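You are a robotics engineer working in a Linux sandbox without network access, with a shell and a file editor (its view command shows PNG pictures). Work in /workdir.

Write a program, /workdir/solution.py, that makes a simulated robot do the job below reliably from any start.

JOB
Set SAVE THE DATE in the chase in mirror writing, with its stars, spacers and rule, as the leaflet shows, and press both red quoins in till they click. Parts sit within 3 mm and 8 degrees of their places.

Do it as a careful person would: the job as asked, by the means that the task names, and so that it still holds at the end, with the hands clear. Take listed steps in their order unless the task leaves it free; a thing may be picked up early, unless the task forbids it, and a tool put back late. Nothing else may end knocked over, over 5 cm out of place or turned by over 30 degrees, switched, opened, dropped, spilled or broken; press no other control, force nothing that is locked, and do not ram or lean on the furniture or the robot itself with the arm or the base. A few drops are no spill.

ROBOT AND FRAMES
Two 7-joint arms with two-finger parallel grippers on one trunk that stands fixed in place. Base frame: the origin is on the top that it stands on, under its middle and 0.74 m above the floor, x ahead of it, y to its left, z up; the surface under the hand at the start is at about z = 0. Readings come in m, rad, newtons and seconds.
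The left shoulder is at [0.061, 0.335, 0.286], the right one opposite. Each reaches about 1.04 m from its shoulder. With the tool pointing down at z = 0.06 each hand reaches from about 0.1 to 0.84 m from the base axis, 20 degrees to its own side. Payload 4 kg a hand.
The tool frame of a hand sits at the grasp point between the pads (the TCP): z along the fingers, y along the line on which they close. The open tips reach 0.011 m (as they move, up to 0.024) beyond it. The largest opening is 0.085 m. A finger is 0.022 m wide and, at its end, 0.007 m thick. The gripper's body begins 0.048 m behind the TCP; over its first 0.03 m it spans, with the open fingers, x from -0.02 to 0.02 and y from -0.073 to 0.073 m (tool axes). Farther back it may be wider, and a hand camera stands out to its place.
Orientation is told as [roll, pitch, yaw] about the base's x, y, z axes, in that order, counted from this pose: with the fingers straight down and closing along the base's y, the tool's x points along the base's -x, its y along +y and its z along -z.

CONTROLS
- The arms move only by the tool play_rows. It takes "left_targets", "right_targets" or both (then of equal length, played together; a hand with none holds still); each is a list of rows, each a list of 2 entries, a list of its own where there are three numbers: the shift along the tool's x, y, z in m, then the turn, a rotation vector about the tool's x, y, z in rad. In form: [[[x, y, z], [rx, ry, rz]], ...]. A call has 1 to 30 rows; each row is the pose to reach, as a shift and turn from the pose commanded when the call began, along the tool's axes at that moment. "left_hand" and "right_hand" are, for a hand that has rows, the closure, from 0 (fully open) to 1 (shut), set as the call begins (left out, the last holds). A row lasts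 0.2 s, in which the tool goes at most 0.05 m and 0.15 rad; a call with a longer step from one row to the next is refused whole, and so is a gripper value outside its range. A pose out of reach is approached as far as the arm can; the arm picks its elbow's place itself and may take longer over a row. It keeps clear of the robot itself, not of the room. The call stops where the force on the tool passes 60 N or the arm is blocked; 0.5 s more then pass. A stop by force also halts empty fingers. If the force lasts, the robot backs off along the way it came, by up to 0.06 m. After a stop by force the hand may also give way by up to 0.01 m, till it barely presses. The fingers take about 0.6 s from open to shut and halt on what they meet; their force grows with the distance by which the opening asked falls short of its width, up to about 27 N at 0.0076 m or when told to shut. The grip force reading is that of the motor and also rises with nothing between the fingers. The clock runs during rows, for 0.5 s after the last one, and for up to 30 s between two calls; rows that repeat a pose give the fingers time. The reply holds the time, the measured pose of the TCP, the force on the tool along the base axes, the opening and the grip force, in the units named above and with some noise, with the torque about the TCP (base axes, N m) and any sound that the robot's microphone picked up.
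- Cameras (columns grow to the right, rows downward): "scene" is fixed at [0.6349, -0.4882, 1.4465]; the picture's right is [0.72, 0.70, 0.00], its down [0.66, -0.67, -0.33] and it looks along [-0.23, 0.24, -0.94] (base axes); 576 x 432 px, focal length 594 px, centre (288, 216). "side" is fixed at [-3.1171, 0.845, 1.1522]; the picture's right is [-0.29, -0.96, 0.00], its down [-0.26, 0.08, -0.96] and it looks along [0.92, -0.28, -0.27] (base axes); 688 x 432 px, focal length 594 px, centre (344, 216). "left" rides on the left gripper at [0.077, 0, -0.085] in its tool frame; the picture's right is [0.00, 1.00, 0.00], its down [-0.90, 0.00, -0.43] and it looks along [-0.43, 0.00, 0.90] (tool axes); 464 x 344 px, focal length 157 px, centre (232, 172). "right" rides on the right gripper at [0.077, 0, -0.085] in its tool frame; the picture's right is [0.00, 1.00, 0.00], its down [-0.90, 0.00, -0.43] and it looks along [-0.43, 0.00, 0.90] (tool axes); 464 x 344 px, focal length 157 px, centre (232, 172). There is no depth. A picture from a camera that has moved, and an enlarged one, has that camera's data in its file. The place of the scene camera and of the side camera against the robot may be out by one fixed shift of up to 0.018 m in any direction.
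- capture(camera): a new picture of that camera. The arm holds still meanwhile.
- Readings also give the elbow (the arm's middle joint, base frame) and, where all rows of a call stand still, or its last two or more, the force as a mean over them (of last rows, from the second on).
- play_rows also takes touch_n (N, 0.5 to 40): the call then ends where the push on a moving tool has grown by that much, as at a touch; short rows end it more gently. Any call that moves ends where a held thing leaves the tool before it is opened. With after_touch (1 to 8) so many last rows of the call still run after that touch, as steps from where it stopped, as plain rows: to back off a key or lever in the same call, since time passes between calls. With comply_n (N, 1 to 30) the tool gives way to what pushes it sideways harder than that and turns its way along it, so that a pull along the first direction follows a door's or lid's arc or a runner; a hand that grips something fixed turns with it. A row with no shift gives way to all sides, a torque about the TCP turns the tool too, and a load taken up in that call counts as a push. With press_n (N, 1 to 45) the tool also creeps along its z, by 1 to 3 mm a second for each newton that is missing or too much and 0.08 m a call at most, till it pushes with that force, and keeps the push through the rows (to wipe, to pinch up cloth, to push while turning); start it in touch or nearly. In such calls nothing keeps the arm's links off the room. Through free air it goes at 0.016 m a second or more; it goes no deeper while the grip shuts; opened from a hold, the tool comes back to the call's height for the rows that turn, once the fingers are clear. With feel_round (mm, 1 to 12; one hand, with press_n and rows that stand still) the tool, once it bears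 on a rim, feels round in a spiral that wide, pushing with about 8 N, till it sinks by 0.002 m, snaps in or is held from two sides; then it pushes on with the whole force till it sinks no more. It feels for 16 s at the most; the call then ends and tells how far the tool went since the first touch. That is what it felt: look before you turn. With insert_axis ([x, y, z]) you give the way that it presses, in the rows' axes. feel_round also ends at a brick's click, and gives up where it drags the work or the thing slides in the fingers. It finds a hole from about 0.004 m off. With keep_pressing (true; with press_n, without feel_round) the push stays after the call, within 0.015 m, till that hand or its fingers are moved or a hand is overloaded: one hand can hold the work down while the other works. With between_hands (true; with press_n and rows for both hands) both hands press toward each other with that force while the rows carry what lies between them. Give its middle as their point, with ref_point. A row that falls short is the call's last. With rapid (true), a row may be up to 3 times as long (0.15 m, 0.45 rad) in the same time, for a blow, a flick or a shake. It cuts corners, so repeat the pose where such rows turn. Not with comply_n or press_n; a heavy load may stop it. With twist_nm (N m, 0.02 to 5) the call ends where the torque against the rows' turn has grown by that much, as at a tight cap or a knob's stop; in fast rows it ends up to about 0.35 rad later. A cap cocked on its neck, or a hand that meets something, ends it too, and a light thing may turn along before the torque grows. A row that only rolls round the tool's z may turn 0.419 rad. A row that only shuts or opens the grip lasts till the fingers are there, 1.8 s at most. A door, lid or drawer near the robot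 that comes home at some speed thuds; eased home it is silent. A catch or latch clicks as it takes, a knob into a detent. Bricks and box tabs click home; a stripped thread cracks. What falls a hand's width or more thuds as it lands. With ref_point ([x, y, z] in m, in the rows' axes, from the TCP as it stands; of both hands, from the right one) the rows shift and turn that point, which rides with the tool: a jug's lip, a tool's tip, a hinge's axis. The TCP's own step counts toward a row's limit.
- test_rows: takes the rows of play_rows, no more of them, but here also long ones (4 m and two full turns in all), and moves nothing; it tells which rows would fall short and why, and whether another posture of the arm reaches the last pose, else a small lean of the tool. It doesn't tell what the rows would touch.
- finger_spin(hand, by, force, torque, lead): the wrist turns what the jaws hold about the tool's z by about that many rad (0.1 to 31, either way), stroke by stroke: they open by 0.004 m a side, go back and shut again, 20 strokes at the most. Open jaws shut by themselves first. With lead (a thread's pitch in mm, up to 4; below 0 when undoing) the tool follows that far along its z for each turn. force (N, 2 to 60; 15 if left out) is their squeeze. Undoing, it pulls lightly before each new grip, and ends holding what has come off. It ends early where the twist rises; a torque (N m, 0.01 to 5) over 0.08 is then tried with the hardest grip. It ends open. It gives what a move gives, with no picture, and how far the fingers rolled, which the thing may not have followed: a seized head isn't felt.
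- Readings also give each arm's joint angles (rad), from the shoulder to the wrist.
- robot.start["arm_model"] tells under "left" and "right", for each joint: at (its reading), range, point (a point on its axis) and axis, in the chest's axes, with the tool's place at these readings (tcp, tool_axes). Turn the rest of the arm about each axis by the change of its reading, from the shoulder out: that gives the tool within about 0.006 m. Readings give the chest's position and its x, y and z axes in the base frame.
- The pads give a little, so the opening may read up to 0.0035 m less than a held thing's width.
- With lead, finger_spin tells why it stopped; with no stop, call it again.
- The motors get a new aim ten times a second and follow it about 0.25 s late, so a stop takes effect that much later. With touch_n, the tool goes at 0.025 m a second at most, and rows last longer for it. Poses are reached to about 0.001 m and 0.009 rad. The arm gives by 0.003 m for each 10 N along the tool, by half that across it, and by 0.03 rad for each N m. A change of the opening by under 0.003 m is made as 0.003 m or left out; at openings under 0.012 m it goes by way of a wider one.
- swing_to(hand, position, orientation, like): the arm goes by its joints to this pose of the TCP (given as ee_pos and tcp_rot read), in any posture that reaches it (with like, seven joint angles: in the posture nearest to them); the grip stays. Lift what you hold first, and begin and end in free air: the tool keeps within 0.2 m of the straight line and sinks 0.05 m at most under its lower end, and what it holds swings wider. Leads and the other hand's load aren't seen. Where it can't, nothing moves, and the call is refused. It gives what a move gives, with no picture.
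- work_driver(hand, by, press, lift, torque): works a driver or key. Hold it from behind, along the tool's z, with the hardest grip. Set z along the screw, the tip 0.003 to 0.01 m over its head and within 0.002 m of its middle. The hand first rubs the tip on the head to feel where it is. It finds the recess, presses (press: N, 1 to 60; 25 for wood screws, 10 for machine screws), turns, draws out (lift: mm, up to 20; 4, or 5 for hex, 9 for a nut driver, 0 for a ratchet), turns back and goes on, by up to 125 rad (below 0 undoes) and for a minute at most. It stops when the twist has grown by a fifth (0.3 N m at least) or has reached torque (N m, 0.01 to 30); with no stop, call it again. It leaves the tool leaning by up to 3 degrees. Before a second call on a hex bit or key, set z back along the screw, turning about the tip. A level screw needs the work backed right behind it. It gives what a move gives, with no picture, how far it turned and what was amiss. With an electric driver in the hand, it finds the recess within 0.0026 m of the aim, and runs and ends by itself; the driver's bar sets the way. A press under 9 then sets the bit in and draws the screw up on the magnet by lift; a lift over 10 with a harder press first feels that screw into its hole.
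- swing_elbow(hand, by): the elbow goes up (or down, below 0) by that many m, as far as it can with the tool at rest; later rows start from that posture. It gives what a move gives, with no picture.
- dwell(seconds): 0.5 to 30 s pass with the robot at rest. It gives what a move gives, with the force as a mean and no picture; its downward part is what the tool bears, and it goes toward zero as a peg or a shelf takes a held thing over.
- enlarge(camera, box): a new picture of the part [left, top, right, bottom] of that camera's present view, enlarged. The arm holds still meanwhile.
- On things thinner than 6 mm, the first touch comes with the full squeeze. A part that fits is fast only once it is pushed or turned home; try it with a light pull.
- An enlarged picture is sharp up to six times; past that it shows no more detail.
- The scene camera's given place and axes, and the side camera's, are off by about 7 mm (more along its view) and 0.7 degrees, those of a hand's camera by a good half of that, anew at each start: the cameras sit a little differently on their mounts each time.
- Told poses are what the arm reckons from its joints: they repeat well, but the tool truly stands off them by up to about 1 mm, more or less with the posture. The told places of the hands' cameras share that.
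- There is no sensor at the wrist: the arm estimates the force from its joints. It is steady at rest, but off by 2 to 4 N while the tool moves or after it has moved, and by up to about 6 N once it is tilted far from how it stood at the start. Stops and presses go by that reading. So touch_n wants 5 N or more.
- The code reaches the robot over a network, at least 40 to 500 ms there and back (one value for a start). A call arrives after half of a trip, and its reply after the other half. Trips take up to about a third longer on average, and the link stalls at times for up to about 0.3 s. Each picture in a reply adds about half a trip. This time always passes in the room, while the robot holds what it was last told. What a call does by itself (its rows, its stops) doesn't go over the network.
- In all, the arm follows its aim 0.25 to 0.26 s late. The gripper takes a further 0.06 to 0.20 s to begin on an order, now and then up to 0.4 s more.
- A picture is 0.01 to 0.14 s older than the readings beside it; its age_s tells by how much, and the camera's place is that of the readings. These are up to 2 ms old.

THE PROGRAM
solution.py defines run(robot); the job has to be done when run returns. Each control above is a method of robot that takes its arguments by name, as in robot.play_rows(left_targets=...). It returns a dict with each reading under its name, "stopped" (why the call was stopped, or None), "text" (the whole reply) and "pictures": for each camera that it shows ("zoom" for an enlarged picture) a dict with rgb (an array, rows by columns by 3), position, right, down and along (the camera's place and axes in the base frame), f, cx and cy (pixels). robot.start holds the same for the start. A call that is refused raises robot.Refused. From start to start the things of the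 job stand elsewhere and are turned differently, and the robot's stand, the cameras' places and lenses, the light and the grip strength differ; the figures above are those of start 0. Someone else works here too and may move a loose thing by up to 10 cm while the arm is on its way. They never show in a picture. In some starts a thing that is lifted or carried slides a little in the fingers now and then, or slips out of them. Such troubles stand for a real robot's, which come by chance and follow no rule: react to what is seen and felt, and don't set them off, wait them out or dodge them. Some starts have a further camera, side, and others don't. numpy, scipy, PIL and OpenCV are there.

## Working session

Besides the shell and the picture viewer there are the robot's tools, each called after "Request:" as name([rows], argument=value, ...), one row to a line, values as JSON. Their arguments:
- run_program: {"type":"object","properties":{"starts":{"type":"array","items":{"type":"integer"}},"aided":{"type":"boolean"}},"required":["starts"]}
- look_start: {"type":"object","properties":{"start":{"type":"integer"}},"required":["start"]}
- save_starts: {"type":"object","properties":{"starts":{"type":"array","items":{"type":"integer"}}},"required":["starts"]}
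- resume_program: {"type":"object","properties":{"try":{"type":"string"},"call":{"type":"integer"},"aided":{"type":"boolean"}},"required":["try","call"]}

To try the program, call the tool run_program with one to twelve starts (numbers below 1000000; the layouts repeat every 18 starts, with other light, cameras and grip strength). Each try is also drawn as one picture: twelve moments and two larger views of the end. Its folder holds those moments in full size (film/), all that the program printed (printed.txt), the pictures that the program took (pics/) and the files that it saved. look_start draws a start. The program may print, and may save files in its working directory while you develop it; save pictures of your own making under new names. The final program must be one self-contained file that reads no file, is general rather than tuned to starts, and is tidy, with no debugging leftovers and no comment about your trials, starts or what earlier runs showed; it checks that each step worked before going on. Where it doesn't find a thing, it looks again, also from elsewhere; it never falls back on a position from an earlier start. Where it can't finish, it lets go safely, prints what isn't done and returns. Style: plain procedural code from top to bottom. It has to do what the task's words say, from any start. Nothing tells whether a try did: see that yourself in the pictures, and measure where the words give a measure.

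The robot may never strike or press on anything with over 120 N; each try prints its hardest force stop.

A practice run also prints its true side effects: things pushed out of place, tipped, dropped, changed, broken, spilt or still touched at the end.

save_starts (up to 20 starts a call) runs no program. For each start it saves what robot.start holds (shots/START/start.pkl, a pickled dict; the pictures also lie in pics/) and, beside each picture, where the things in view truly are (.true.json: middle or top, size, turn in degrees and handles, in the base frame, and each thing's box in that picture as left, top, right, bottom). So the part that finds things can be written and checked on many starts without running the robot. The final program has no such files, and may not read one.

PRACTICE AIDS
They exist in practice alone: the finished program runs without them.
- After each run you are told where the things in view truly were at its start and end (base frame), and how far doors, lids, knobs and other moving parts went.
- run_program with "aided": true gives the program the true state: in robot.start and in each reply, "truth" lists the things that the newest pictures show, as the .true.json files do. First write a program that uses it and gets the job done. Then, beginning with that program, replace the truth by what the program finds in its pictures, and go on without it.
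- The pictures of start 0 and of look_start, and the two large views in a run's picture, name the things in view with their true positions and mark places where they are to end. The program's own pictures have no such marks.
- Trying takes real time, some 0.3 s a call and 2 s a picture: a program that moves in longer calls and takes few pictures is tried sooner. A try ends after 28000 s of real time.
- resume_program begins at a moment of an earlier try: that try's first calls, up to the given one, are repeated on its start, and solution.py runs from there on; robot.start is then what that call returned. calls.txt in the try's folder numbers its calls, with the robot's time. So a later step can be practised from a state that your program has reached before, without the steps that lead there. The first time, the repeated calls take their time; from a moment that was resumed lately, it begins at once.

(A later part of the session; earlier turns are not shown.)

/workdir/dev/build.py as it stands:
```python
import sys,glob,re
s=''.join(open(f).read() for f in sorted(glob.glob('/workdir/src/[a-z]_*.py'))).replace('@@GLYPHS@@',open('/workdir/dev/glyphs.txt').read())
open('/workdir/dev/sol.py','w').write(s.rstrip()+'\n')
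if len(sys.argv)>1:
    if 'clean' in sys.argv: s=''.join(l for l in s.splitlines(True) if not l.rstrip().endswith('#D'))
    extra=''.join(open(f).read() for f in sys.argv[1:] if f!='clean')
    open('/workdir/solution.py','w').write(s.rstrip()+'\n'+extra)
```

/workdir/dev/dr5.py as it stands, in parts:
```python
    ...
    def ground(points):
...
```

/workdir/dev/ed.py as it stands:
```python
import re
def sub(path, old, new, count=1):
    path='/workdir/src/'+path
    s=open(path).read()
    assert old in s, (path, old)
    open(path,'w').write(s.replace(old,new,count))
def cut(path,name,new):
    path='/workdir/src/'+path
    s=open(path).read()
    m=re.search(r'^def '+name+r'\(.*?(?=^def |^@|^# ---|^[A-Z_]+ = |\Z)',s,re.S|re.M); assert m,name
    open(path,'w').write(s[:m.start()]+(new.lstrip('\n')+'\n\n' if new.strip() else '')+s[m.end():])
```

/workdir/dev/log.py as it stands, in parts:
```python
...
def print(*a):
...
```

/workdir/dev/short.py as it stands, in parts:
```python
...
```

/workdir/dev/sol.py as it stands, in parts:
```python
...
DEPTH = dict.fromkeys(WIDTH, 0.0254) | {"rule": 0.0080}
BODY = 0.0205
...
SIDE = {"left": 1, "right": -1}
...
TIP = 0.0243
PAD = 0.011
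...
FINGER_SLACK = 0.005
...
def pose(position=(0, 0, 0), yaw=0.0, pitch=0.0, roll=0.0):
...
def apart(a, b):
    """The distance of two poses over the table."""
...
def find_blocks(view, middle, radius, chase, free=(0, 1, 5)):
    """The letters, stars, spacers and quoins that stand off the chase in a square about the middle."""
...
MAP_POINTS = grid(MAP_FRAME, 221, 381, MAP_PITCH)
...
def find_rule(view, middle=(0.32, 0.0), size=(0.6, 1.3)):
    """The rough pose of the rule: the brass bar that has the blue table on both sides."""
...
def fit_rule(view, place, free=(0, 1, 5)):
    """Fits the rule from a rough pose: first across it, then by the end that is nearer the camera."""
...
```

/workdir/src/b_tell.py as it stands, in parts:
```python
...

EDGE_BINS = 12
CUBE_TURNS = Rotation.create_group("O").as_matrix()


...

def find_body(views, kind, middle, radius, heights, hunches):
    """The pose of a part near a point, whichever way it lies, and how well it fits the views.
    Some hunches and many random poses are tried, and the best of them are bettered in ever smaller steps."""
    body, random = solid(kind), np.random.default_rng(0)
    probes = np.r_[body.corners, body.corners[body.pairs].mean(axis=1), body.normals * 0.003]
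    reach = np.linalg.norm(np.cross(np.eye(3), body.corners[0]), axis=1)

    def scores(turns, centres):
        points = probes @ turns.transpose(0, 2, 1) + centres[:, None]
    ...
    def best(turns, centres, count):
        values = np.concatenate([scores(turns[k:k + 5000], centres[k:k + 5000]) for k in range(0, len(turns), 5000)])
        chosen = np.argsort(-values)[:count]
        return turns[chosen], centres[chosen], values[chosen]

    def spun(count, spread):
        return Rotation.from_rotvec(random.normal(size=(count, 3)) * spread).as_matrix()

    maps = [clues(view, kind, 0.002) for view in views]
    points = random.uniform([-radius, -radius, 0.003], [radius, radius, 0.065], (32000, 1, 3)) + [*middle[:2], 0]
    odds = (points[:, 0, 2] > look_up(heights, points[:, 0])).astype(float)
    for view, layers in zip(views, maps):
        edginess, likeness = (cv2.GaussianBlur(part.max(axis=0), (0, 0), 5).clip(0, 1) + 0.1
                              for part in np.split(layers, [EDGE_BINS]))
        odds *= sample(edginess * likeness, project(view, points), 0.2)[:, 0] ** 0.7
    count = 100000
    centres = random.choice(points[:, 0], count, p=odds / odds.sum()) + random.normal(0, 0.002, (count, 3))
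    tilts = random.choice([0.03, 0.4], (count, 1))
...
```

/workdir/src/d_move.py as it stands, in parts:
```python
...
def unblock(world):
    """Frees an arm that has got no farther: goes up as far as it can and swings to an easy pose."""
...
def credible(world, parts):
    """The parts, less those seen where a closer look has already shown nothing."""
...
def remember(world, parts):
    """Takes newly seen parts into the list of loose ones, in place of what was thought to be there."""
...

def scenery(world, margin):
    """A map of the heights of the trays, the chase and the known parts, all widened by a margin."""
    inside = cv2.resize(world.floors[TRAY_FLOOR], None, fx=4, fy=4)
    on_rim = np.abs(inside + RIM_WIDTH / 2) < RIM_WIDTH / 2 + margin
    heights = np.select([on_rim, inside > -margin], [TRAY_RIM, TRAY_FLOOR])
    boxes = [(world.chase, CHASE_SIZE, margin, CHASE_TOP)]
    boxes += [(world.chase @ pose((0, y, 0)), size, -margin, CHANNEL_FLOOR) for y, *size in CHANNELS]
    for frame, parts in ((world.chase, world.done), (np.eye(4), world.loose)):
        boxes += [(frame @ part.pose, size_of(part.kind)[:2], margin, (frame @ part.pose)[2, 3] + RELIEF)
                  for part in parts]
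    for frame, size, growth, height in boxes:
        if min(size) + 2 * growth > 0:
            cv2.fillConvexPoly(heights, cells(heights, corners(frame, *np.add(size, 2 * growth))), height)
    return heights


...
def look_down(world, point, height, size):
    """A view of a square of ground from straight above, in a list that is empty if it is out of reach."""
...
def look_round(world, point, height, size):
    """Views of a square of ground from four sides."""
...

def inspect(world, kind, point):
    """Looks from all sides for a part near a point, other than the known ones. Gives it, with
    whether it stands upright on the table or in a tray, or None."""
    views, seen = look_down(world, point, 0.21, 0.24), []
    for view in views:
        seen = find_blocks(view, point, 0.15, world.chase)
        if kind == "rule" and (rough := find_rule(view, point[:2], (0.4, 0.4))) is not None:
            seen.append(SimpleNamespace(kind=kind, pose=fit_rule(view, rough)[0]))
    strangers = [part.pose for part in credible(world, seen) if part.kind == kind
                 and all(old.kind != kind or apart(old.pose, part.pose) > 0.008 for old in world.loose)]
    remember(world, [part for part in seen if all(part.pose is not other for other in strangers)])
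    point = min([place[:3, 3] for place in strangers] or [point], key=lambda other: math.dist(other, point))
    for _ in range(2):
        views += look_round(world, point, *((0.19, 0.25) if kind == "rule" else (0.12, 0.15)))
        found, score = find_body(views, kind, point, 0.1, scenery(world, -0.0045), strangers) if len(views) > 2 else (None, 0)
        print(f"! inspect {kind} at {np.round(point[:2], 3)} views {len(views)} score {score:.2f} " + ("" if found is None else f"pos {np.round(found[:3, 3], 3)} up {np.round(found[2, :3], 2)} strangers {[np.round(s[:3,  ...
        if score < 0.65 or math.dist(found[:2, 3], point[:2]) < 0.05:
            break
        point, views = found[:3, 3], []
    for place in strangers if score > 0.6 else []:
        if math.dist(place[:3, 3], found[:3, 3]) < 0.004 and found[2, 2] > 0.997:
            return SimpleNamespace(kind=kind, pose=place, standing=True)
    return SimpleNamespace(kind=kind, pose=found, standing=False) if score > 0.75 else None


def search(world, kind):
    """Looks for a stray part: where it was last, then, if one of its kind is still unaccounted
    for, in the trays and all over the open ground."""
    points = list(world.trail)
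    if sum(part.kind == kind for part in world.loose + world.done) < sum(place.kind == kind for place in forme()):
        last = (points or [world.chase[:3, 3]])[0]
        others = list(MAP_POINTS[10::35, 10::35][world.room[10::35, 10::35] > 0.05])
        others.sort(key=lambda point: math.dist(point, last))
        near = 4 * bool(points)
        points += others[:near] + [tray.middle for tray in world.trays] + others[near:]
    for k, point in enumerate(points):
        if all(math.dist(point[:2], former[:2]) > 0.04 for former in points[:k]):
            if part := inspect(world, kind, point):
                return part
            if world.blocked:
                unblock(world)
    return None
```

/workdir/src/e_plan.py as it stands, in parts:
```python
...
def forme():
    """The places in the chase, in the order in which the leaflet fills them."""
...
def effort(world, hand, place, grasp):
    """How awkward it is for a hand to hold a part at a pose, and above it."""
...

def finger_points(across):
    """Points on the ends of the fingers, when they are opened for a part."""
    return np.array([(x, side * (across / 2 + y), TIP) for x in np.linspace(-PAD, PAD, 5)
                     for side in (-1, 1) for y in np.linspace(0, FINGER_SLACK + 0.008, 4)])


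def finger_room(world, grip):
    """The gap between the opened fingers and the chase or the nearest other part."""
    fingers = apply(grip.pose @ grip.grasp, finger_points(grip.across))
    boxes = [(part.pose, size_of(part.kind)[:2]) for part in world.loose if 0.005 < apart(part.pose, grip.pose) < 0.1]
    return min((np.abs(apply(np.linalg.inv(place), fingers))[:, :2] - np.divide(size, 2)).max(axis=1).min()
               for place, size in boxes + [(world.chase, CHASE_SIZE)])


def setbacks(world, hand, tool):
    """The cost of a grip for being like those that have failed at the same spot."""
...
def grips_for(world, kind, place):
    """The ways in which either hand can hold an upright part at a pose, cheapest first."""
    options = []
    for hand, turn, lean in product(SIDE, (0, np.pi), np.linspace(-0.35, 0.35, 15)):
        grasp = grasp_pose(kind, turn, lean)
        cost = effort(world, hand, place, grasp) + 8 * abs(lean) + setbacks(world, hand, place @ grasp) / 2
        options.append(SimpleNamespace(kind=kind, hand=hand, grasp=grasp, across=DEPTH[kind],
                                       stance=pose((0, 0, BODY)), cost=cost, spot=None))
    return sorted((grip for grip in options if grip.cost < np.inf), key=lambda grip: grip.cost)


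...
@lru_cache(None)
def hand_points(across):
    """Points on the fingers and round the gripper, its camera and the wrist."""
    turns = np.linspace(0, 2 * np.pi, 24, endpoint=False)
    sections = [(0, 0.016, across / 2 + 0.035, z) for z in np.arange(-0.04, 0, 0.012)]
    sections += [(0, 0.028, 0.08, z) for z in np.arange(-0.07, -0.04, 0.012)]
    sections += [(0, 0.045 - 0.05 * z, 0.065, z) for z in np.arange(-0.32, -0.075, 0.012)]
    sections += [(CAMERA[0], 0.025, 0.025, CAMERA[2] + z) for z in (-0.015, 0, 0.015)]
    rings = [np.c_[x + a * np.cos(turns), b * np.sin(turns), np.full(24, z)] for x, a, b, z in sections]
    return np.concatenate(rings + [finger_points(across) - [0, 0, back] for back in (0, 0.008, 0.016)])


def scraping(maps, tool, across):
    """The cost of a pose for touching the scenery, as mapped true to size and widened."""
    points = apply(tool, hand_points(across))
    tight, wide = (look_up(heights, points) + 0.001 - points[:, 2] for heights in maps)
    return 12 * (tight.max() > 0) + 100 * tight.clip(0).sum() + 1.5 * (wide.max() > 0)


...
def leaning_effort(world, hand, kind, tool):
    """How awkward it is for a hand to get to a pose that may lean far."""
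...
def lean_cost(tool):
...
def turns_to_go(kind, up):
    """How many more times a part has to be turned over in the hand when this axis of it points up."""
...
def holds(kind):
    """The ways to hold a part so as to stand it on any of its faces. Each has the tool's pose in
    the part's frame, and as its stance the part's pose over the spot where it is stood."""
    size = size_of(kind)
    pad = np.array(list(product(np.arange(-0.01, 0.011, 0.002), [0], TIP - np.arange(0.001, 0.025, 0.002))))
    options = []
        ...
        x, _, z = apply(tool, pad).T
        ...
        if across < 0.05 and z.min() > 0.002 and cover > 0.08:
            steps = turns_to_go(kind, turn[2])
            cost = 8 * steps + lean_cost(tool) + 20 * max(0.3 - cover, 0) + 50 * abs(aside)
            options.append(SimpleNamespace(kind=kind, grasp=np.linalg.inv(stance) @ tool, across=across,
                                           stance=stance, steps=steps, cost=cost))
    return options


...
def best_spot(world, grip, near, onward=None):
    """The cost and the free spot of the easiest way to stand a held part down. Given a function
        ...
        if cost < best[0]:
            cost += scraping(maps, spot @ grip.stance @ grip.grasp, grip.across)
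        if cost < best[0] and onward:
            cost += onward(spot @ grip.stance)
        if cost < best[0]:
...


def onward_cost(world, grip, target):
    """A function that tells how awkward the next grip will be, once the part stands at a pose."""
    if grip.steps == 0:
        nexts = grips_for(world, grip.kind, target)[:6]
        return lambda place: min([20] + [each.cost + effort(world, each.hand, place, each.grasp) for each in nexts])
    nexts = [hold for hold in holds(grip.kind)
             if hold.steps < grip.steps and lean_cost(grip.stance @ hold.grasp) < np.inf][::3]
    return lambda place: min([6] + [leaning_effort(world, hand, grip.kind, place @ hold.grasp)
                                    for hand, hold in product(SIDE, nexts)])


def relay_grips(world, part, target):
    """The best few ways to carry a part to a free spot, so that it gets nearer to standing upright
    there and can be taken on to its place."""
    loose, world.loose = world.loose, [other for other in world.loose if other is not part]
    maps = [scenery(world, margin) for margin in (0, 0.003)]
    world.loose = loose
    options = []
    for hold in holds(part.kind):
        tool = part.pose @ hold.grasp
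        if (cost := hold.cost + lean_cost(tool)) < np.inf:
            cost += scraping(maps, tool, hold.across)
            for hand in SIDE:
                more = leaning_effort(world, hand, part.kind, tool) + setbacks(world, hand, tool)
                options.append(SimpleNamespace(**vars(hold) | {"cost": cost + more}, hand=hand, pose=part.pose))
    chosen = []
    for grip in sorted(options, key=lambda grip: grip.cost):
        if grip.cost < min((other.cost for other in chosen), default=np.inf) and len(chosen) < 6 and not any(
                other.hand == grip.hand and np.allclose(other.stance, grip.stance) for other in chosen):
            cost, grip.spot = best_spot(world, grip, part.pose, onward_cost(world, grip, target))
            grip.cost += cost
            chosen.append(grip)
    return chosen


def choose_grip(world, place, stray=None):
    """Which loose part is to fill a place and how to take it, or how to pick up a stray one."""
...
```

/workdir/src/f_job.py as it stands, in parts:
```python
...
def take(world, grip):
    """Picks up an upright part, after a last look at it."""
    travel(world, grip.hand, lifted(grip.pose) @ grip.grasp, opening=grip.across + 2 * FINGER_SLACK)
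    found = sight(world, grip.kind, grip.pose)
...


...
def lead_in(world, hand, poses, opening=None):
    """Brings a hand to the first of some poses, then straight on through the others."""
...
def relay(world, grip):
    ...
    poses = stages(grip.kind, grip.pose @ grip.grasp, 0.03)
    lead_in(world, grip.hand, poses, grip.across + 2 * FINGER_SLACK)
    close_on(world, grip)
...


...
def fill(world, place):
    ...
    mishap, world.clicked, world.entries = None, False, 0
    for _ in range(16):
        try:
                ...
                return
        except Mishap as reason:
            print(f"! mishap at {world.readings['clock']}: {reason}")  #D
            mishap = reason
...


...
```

View /workdir/v/a.png

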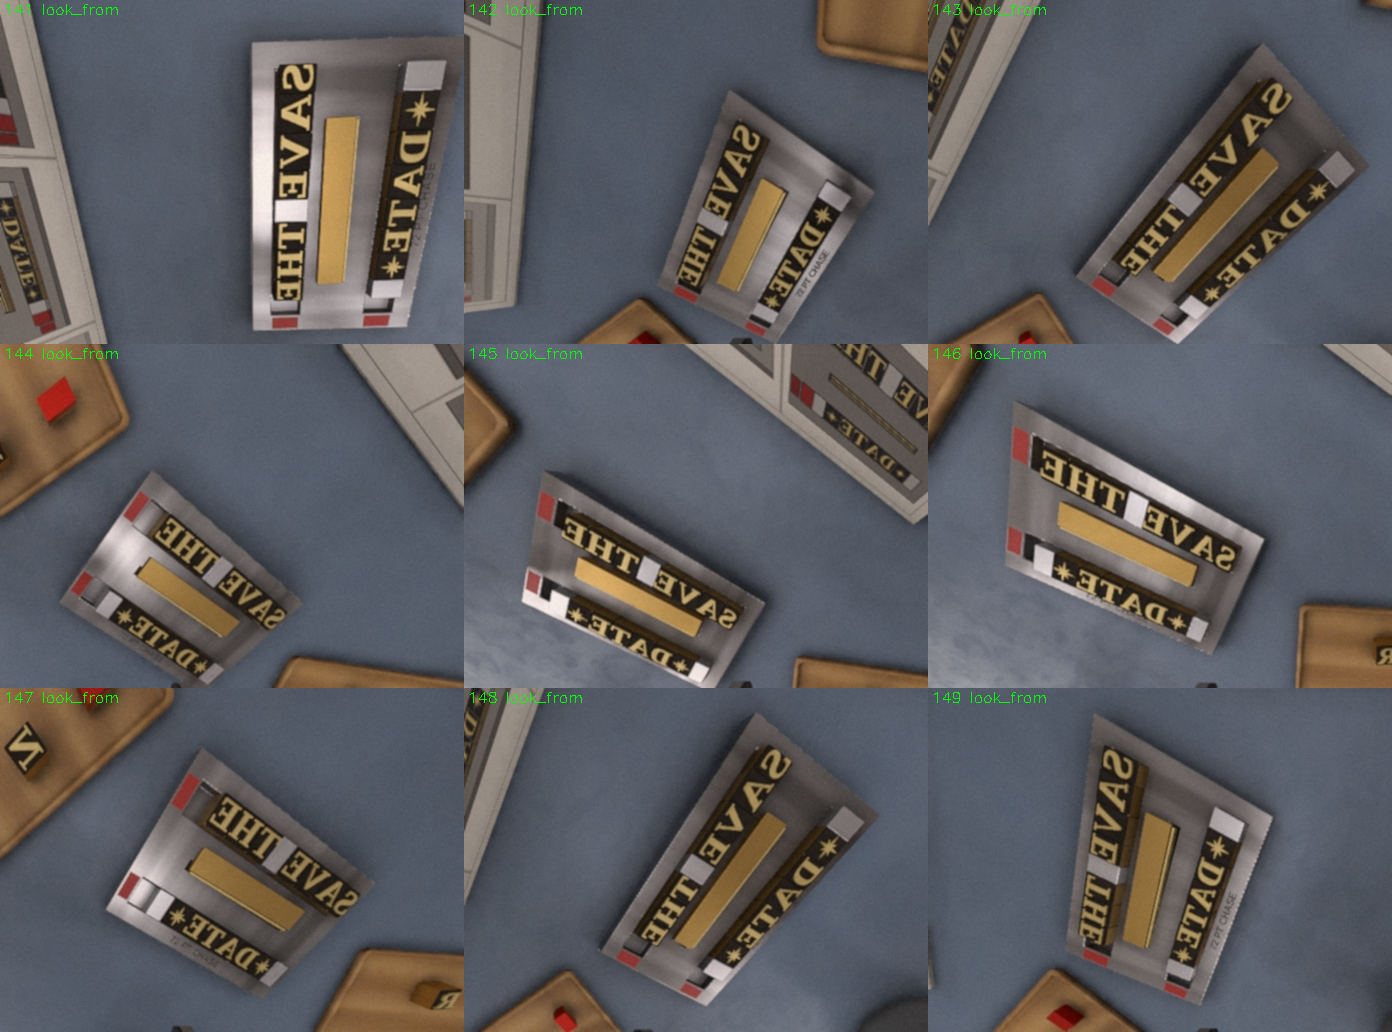

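View /workdir/v/b.png

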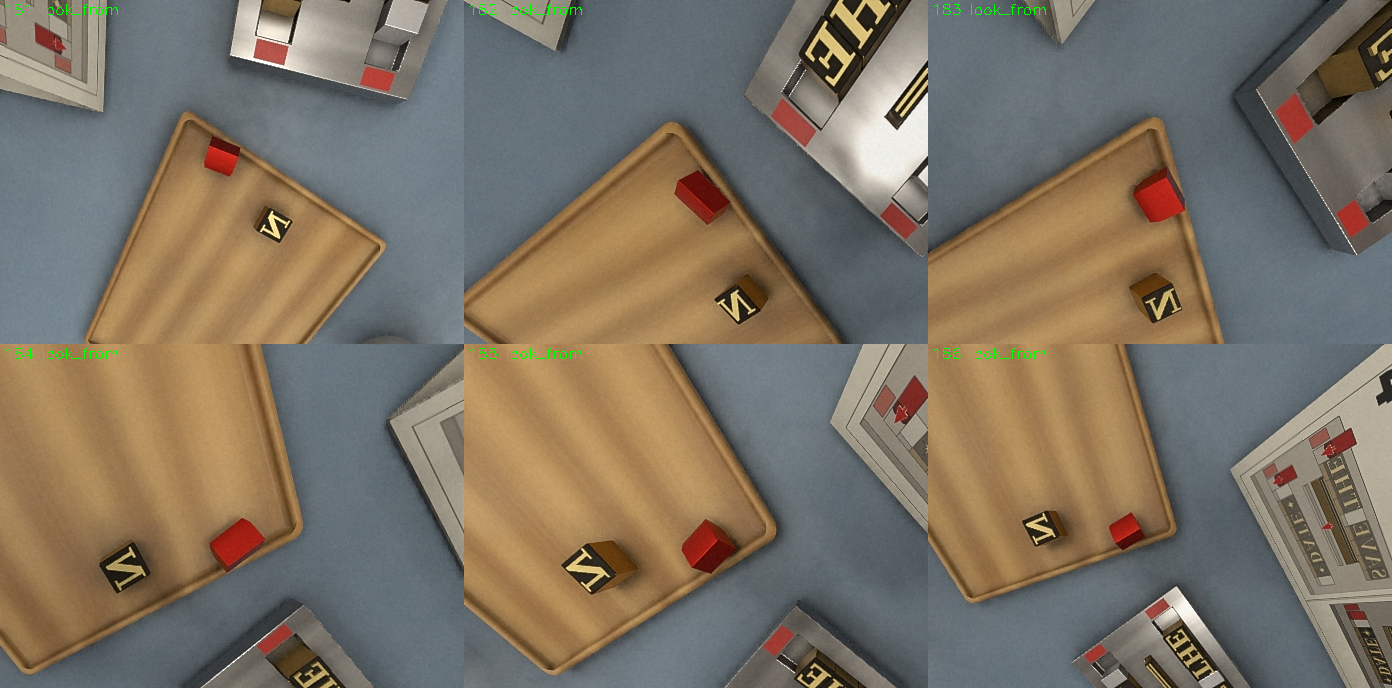

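```bash
cd /workdir && for r in runs/02[01]_start*; do grep "^! inspect" $r/log.txt | awk -v r=${r#runs/} '{for(i=1;i<=NF;i++) if($i=="score") s=$(i+1); if (s>0.55 && s<0.82) print r,$0}' ; done | sed 's/  */ /g' | cut -c1-170; for s in 1 19 42 43; do echo == $s; python3 dev/short.py 021_start$s | grep -E "^[0-9]+ M|poor" | grep -v -E "DROPPED|FALSE" ; done
```

```text
020_start40 ! inspect T at [ 0.357 -0.227] views 5 score 0.57 pos [ 0.298 -0.232 0.038] up [0. 0.37 0.93] strangers []
021_start1 ! inspect spacer at [ 0.274 -0.18 ] views 5 score 0.77 pos [ 0.281 -0.185 0.013] up [ 0.01 -1. 0.02] strangers [[0.274, -0.18, 0.021]]
021_start1 ! inspect spacer at [0.179 0.099] views 5 score 0.81 pos [0.18 0.099 0.02 ] up [ 0.03 -0.01 1. ] strangers [[0.179, 0.099, 0.021]]
021_start10 ! inspect rule at [ 0.35 -0.022] views 5 score 0.81 pos [ 0.351 -0.022 0.021] up [ 0. 1. -0.05] strangers []
021_start10 ! inspect rule at [ 0.35 -0.022] views 5 score 0.81 pos [ 0.351 -0.022 0.022] up [ 0.01 -1. -0.02] strangers []
021_start10 ! inspect quoin at [0.391 0.173] views 5 score 0.80 pos [0.391 0.174 0.025] up [-0.01 0. 1. ] strangers [[0.391, 0.173, 0.026]]
021_start42 ! inspect spacer at [ 0.182 -0.12 ] views 5 score 0.80 pos [ 0.182 -0.119 0.02 ] up [0.03 0.01 1. ] strangers [[0.182, -0.12, 0.021]]
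021_start42 ! inspect quoin at [0.389 0.134] views 5 score 0.77 pos [0.363 0.127 0.04 ] up [-0.5 0.7 0.51] strangers []
021_start8 ! inspect spacer at [ 0.182 -0.103] views 5 score 0.76 pos [ 0.188 -0.107 0.007] up [1. 0.01 0.03] strangers [[0.182, -0.103, 0.021]]
021_start8 ! inspect quoin at [0.32 0.183] views 5 score 0.74 pos [0.32 0.171 0.02 ] up [-0.86 0.01 0.51] strangers [[0.32, 0.183, 0.026]]
021_start8 ! inspect quoin at [0.321 0.182] views 5 score 0.75 pos [0.32 0.171 0.019] up [-0.86 0.02 0.52] strangers [[0.321, 0.182, 0.026]]
021_start8 ! inspect quoin at [0.321 0.183] views 5 score 0.74 pos [0.32 0.171 0.02 ] up [-0.86 0.01 0.52] strangers [[0.321, 0.183, 0.026]]
021_start8 ! inspect quoin at [0.319 0.182] views 5 score 0.72 pos [0.32 0.171 0.02 ] up [-0.84 0.02 0.54] strangers [[0.319, 0.182, 0.026]]
021_start8 ! inspect quoin at [0.321 0.175] views 5 score 0.73 pos [0.32 0.171 0.02 ] up [-0.85 0.01 0.52] strangers [[0.321, 0.175, 0.026]]
021_start8 ! inspect quoin at [0.36 0.02] views 5 score 0.58 pos [0.314 0.087 0.03 ] up [-0.77 -0.06 0.63] strangers []
021_start8 ! inspect quoin at [0.321 0.181] views 5 score 0.68 pos [0.322 0.171 0.02 ] up [-0.86 0.05 0.51] strangers [[0.321, 0.181, 0.026]]
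021_start8 ! inspect quoin at [0.323 0.181] views 5 score 0.69 pos [0.322 0.17 0.019] up [-0.86 -0.02 0.51] strangers [[0.323, 0.181, 0.026]]
021_start8 ! inspect quoin at [0.318 0.188] views 5 score 0.66 pos [0.32 0.171 0.02 ] up [-0.85 0.01 0.52] strangers [[0.318, 0.188, 0.026]]
021_start8 ! inspect quoin at [0.321 0.183] views 5 score 0.73 pos [0.32 0.171 0.02 ] up [-0.85 0.01 0.53] strangers [[0.321, 0.183, 0.026]]
== 1
149 M 939.8: the T has slipped out of the fingers
170 M 1081.6: the E has slipped out of the fingers
== 19
21 M 129.0: the S is not where it was
151 M 1164.3: the fingers did not close on the star
== 42
== 43
30 M 218.2: the S is not where it was
162 M 1332.0: the fingers met something above the spacer
167 M 1389.2: the fingers met something above the spacer
```

```bash
cd /workdir && python3 - <<'E'
import sys
sys.path.insert(0,'dev')
from ed import *
cut('d_move.py','inspect','''
def inspect(world, kind, point):
    """Looks from all sides for a part near a point, other than the known ones. Gives the likeliest
    pose with its score, and whether the part stands upright there on the table or in a tray."""
    views, seen = look_down(world, point, 0.21, 0.24), []
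    for view in views:
        seen = find_blocks(view, point, 0.15, world.chase)
        if kind == "rule" and (rough := find_rule(view, point[:2], (0.4, 0.4))) is not None:
            seen.append(SimpleNamespace(kind=kind, pose=fit_rule(view, rough)[0]))
    strangers = [part.pose for part in credible(world, seen) if part.kind == kind
                 and all(old.kind != kind or apart(old.pose, part.pose) > 0.008 for old in world.loose)]
    remember(world, [part for part in seen if all(part.pose is not other for other in strangers)])
    point = min([place[:3, 3] for place in strangers] or [point], key=lambda other: math.dist(other, point))
    for _ in range(2):
        views += look_round(world, point, *((0.19, 0.25) if kind == "rule" else (0.12, 0.15)))
        found, score = None, 0
        if len(views) > 2:
            found, score = find_body(views, kind, point, scenery(world, -0.0045), strangers)
        print(f"! inspect {kind} at {np.round(point[:2], 3)} views {len(views)} score {score:.2f} " + ("" if found is None else f"pos {np.round(found[:3, 3], 3)} up {np.round(found[2, :3], 2)} strangers {[np.round(s[:3, 3], 3).tolist() for s in strangers]}"))  #D
        if score < LIKELY or math.dist(found[:2, 3], point[:2]) < 0.05:
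            break
        point, views = found[:3, 3], []
    for place in strangers if score > LIKELY else []:
        if math.dist(place[:3, 3], found[:3, 3]) < 0.004 and found[2, 2] > 0.997:
            return SimpleNamespace(kind=kind, pose=place, score=1, standing=True)
    return SimpleNamespace(kind=kind, pose=found, score=score, standing=False)
''')
cut('d_move.py','search','''
def search(world, kind):
    """Looks for a stray part: where it was last, then, if one of its kind is still unaccounted
    for, in the trays and all over the open ground. Gives it, or None."""
    points, sightings = list(world.trail), []
    if sum(part.kind == kind for part in world.loose + world.done) < sum(place.kind == kind for place in forme()):
        last = (points or [world.chase[:3, 3]])[0]
        others = list(MAP_POINTS[10::35, 10::35][world.room[10::35, 10::35] > 0.05])
        others.sort(key=lambda point: math.dist(point, last))
        near = 4 * bool(points)
        points += others[:near] + [tray.middle for tray in world.trays] + others[near:]
    for k, point in enumerate(points):
        if all(math.dist(point[:2], former[:2]) > 0.04 for former in points[:k]):
            sightings.append(inspect(world, kind, point))
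            if sightings[-1].score > CERTAIN:
                return sightings[-1]
            if world.blocked:
                unblock(world)
    if any(part.kind == kind for part in world.loose):
        return None
    return max((part for part in sightings if part.score > LIKELY), key=lambda part: part.score, default=None)
''')
sub('b_tell.py','EDGE_BINS = 12\n','EDGE_BINS = 12\nLIKELY, CERTAIN = 0.6, 0.73\n')
sub('b_tell.py','def find_body(views, kind, middle, radius, heights, hunches):','def find_body(views, kind, middle, heights, hunches):')
sub('b_tell.py','random.uniform([-radius, -radius, 0.003], [radius, radius, 0.065], (32000, 1, 3))','random.uniform([-0.1, -0.1, 0.003], [0.1, 0.1, 0.065], (32000, 1, 3))')
sub('e_plan.py','''def finger_points(across):
    """Points on the ends of the fingers, when they are opened for a part."""
    return np.array([(x, side * (across / 2 + y), TIP) for x in np.linspace(-PAD, PAD, 5)
                     for side in (-1, 1) for y in np.linspace(0, FINGER_SLACK + 0.008, 4)])''','''def finger_points(opening):
    """Points on the ends of the opened fingers, and on the way that they close."""
    return np.array([(x, side * (opening / 2 + y), TIP) for x in np.linspace(-PAD, PAD, 5)
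                     for side in (-1, 1) for y in np.linspace(-FINGER_SLACK, 0.008, 4)])''')
sub('e_plan.py','finger_points(grip.across)','finger_points(grip.opening)')
sub('e_plan.py','''across=DEPTH[kind],
                                       stance=pose((0, 0, BODY)), cost=cost, spot=None))''','''across=DEPTH[kind],
                                       opening=DEPTH[kind] + 2 * FINGER_SLACK,
                                       stance=pose((0, 0, BODY)), cost=cost, spot=None))''')
sub('e_plan.py','def hand_points(across):','def hand_points(opening):')
sub('e_plan.py','across / 2 + 0.035, z)','opening / 2 + 0.03, z)')
sub('e_plan.py','[finger_points(across) - ','[finger_points(opening) - ')
sub('e_plan.py','def scraping(maps, tool, across):','def scraping(maps, tool, opening):')
sub('e_plan.py','hand_points(across))','hand_points(opening))')
sub('e_plan.py','''            steps = turns_to_go(kind, turn[2])
            cost = 8 * steps + lean_cost(tool) + 20 * max(0.3 - cover, 0) + 50 * abs(aside)
            options.append(SimpleNamespace(kind=kind, grasp=np.linalg.inv(stance) @ tool, across=across,
                                           stance=stance, steps=steps, cost=cost))''','''            cost = lean_cost(tool) + 20 * max(0.3 - cover, 0) + 50 * abs(aside)
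            options.append(SimpleNamespace(kind=kind, grasp=np.linalg.inv(stance) @ tool, across=across,
                                           opening=across + 2 * FINGER_SLACK, stance=stance,
                                           steps=turns_to_go(kind, turn[2]), cost=cost))''')
sub('e_plan.py','''            cost += scraping(maps, spot @ grip.stance @ grip.grasp, grip.across)
        if cost < best[0] and onward:
            cost += onward(spot @ grip.stance)''','''            cost += scraping(maps, spot @ grip.stance @ grip.grasp, grip.across + 2 * FINGER_SLACK)
        if cost < best[0] and onward:
            cost += onward(spot @ grip.stance, maps)''')
cut('e_plan.py','onward_cost','''
def onward_cost(world, grip, target):
    """A function that tells how awkward the next grip will be, once the part stands at a pose."""
    placings = grips_for(world, grip.kind, target)[:6]
    turnings = [hold for hold in holds(grip.kind)
                if hold.steps < grip.steps and lean_cost(grip.stance @ hold.grasp) < np.inf][::3]

    def to_place(place, _):
        return min([20] + [each.cost + effort(world, each.hand, place, each.grasp) for each in placings])

    def to_turn(place, maps):
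        return min([6] + [scraping(maps, place @ hold.grasp, hold.opening)
                          + min(leaning_effort(world, hand, grip.kind, place @ hold.grasp) for hand in SIDE)
                          for hold in turnings])

    return to_turn if grip.steps else to_place
''')
cut('e_plan.py','relay_grips','''
def relay_grips(world, part, target):
    """The best few ways to carry a part to a free spot, so that it gets nearer to standing upright
    there and can be taken on to its place. Where there is little room, the fingers open less."""
    maps = [scenery(world, margin, without=part) for margin in (0, 0.003)]
    options = []
    for hold in holds(part.kind):
        tool = part.pose @ hold.grasp
        if (cost := hold.cost + lean_cost(tool) + (8 + 3 * len(world.spots)) * hold.steps) < np.inf:
            scrape, opening = min((scraping(maps, tool, opening) + risk, opening)
                                  for opening, risk in ((hold.opening, 0), (hold.across + 0.003, 3)))
            for hand in SIDE:
                grip = SimpleNamespace(**vars(hold), hand=hand, pose=part.pose)
                grip.cost = cost + scrape + leaning_effort(world, hand, part.kind, tool) + setbacks(world, hand, tool)
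                grip.opening = opening
                options.append(grip)
    chosen = []
    for grip in sorted(options, key=lambda grip: grip.cost):
        if grip.cost < min((other.cost for other in chosen), default=np.inf) and len(chosen) < 6 and not any(
                other.hand == grip.hand and np.allclose(other.stance, grip.stance) for other in chosen):
            cost, grip.spot = best_spot(world, grip, part.pose, onward_cost(world, grip, target))
            grip.cost += cost
            chosen.append(grip)
    return chosen
''')
sub('d_move.py','def scenery(world, margin):','def scenery(world, margin, without=None):')
sub('d_move.py','''                  for part in parts]
    for frame, size, growth''','''                  for part in parts if part is not without]
    for frame, size, growth''')
sub('f_job.py','opening=grip.across + 2 * FINGER_SLACK)','opening=grip.opening)')
sub('f_job.py','lead_in(world, grip.hand, poses, grip.across + 2 * FINGER_SLACK)','lead_in(world, grip.hand, poses, grip.opening)')
sub('f_job.py','for _ in range(16):','for _ in range(24):')
E
sed -i 's/c\[.point.\],0.1,scenery/c["point"],scenery/' dev/replay.py; grep -n "FINGER_SLACK" src/*.py | cut -c1-160; grep -n "gripped" runs/021_start10/log.txt | tail -8
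```

```text
src/a_head.py:63:FINGER_SLACK = 0.005
src/e_plan.py:36:                     for side in (-1, 1) for y in np.linspace(-FINGER_SLACK, 0.008, 4)])
src/e_plan.py:60:                                       opening=DEPTH[kind] + 2 * FINGER_SLACK,
src/e_plan.py:144:                                           opening=across + 2 * FINGER_SLACK, stance=stance,
src/e_plan.py:174:            cost += scraping(maps, spot @ grip.stance @ grip.grasp, grip.across + 2 * FINGER_SLACK)
src/f_job.py:33:        set_fingers(world, max(width, grip.across) + 2 * FINGER_SLACK)
501:  gripped 0.0081 for 0.0080 err [[0.5, -0.2, -0.1], [-0.0, -2.0, -0.0]]
729:  gripped 0.0231 for 0.0230 err [[-0.2, 0.3, -0.1], [3.4, -2.1, 5.3]]
746:  gripped 0.0231 for 0.0230 err [[0.2, 0.3, -0.0], [-0.2, -3.6, 6.9]]
763:  gripped 0.0224 for 0.0230 err [[-0.2, 0.7, -1.1], [-2.3, -3.9, -3.1]]
771:  gripped 0.0252 for 0.0254 err [[0.6, -0.0, 0.4], [5.0, -1.0, 2.7]]
788:  gripped 0.0252 for 0.0254 err [[-0.3, -0.8, 0.0], [1.9, 1.0, -1.6]]
806:  gripped 0.0252 for 0.0254 err [[-0.3, 0.6, -0.5], [2.0, 3.0, 1.0]]
823:  gripped 0.0252 for 0.0254 err [[-0.2, -0.5, -0.3], [-2.0, -0.0, 0.9]]
```

```bash
cd /workdir && python3 - <<'E'
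import sys
sys.path.insert(0,'dev')
from ed import *
sub('f_job.py','''        except Mishap as reason:
            print(f"! mishap''','''        except (Mishap, world.robot.Refused) as reason:
            print(f"! mishap''')
E
python3 dev/build.py clean; wc solution.py; awk 'length>116 {print FILENAME":"FNR": "length": "$0}' solution.py | cut -c1-200; python3 - <<'E'
import ast,re
src=open('/workdir/solution.py').read()
t=ast.parse(src)
names=[n.name for n in t.body if isinstance(n,(ast.FunctionDef,ast.ClassDef))]
for n in t.body:
    if isinstance(n,ast.Assign):
        for x in ast.walk(n.targets[0]):
            if isinstance(x,ast.Name): names.append(x.id)
    if isinstance(n,(ast.Import,ast.ImportFrom)): names+=[a.asname or a.name for a in n.names]
for n in names:
    if len(re.findall(r'\b'+n+r'\b',src))<2: print('unused',n)
top=set(names)
for f in t.body:
    if isinstance(f,ast.FunctionDef):
        st={x.id for x in ast.walk(f) if isinstance(x,ast.Name) and isinstance(x.ctx,ast.Store)}|{a.arg for a in f.args.args}
        ld={x.id for x in ast.walk(f) if isinstance(x,ast.Name) and isinstance(x.ctx,ast.Load)}
        if st-ld-{'_'}: print(f.name,'unused locals',st-ld-{'_'})
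        if st&top: print(f.name,'shadows',st&top)
        if not ast.get_docstring(f): print('   nodoc',f.name,len(f.body))
E
sed -n 36,56p solution.py | cut -c1-130
```

```text
 1829 11377 88510 solution.py
solution.py:83: 118: COLUMNS = ((0.06, 0.33, 0.07), (0.06, -0.33, 0.07), (-0.03, 0.0, 0.04))  # The arms' bases and the mast: x, y, radius.
solution.py:580: 126:         on_faces=np.array([0.45 * unit[face].mean(axis=0) + 0.55 * unit[face[:2] + face[-2:]] for face in faces], np.float32))
solution.py:672: 117:         values = np.concatenate([scores(turns[k:k + 5000], centres[k:k + 5000]) for k in range(0, len(turns), 5000)])
solution.py:690: 123:     for slack, relabel, keep, rounds in ((0.002, 0, 1200, 6), (0.002, 0, 200, 8), (0.001, 20, 60, 8), (0.0004, 3, 24, 12)):
solution.py:692: 124:             turns = np.array([*(turns[:relabel, None] @ CUBE_TURNS).reshape(-1, 3, 3), *(each[:3, :3] for each in hunches)])
solution.py:747: 124:                                       for (x, y, _), girth in zip(points, (0.06, 0.04, 0.065)) for a, b, radius in COLUMNS))
solution.py:917: 129:         if 0.32 < math.dist((x, y), SHOULDER[hand][:2]) < 0.52 and SIDE[hand] * y > -0.06 and look_up(world.room, (x, y)) > 0.14:
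solution.py:927: 124:         if play(world, [tool_of(world) @ pose(yaw=roll) for roll in rolls]) or np.allclose(tool_of(world), start, atol=0.1):
solution.py:1179: 118:     plans = [(hand, [facing(hand, (*point[:2], height), turn + sense * more) @ pose((-0.055, 0.85 * side * height, 0))
solution.py:1274: 118:     boxes = [(part.pose, size_of(part.kind)[:2]) for part in world.loose if 0.005 < apart(part.pose, grip.pose) < 0.1]
solution.py:1282: 123:                if apart(tool @ pose((0, 0, TIP)), old @ pose((0, 0, TIP))) < 0.012 and abs(tool[:3, 1] @ old[:3, 1]) > 0.9)
solution.py:1390: 118:     points = [point for point in points if all(math.dist(point[:2], place[:2, 3]) > 0.04 for place in used)] or points
solution.py:1401: 119:                 + 3 * apart(spot, near) + 20 * max(0.12 - leeway(spot @ DOWN), 0) + world.random.uniform(0, 0.3), spot)
solution.py:1443: 118:                 grip.cost = cost + scrape + leaning_effort(world, hand, part.kind, tool) + setbacks(world, hand, tool)
unused run
   nodoc pose 2
   nodoc tool_pose 1
   nodoc joined 1
   nodoc raised 1
   nodoc apply 1
   nodoc heading 1
   nodoc wrap 1
   nodoc size_of 1
   nodoc rectangle 1
   nodoc disc 1
   nodoc project 2
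   nodoc sample 2
   nodoc shade 2
   nodoc glyph 1
   nodoc outline 5
templates shadows {'corners'}
   nodoc on_chase 2
   nodoc look_up 2
   nodoc map_view 1
   nodoc find_trays 6
solid shadows {'corners'}
agreement shadows {'facing'}
legibility shadows {'facing'}
   nodoc wrist_offset 1
   nodoc tool_of 1
   nodoc reading 1
   nodoc set_fingers 2
   nodoc park 2
   nodoc corners 1
   nodoc note_rule 1
   nodoc forget 1
   nodoc lookouts 1
   nodoc lean_cost 3
   nodoc held_error 1
check shadows {'rise'}
   nodoc new_world 4
   nodoc run 5
GLYPHS = {
    "S": "-52,90 -53,47 -51,44 -40,45 -35,68 -32,71 -21,77 -7,80 8,80 21,76 31,66 33,53 30,44 21,35 "
         "-33,14 -46,6 -54,-2 -64,-20 -66,-37 -64,-54 -58,-69 -44,-85 -30,-91 -5,-96 27,-95 65,-87 "
         "66,-45 64,-35 52,-36 46,-64 43,-69 31,-76 17,-80 -1,-81 -16,-78 -27,-71 -32,-64 -34,-54 "
         "-33,-41 -24,-29 -10,-22 38,-3 55,12 60,22 64,39 63,56 57,72 50,80 39,88 12,95 -24,94",
    "A": "20,94 -21,93 -84,-76 -87,-79 -100,-83 -99,-94 -17,-94 -18,-82 -37,-78 -20,-32 49,-32 66,-78 "
         "43,-83 43,-93 87,-94 100,-93 100,-83 86,-78 / 14,63 21,47 44,-14 43,-16 -14,-15",
    "V": "-98,95 -99,87 -98,84 -84,82 -80,79 -11,-95 9,-95 83,79 98,84 99,95 18,94 19,84 34,82 37,79 "
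         "-14,-38 -17,-35 -62,79 -61,82 -45,84 -44,94",
    "E": "-73,93 -73,46 -60,46 -55,76 16,78 17,76 17,16 15,10 -30,10 -35,30 -47,31 -48,29 -47,-27 "
         "-35,-26 -30,-6 14,-6 17,-7 17,-75 14,-77 -34,-77 -63,-75 -72,-41 -84,-40 -82,-92 84,-93 "
         "84,-82 61,-77 61,78 64,80 84,82 85,93",
    "T": "-90,93 -91,41 -79,40 -77,41 -73,75 -44,77 -23,77 -22,76 -22,-79 -50,-82 -52,-85 -51,-94 "
         "50,-94 52,-93 50,-83 22,-78 22,76 33,78 72,75 74,72 77,41 88,40 90,44 90,92",
    "H": "-106,92 -105,82 -84,79 -82,76 -82,-78 -105,-83 -106,-93 -14,-94 -15,-82 -34,-80 -37,-78 "
         "-38,-11 -36,-6 37,-7 37,-78 15,-83 13,-86 14,-94 105,-93 105,-83 84,-80 82,-73 82,78 105,82 "
         "105,92 14,92 15,82 37,77 36,10 -33,10 -37,12 -38,76 -34,79 -15,82 -14,92",
    "D": "-73,67 -82,54 -90,32 -93,9 -93,-11 -91,-30 -85,-49 -70,-72 -49,-85 -19,-93 93,-93 92,-83 "
         "72,-80 69,-77 69,77 92,82 93,84 93,92 -17,92 -36,88 -53,82 / 24,77 25,76 25,-76 9,-78 "
         "-12,-77 -24,-72 -33,-64 -42,-46 -46,-12 -46,10 -43,33 -35,53 -20,69 -7,75",
    "star": "0,97 -10,27 -12,26 -44,44 -26,13 -27,10 -97,0 -27,-10 -26,-13 -44,-44 -11,-26 0,-97 10,-27 "
```

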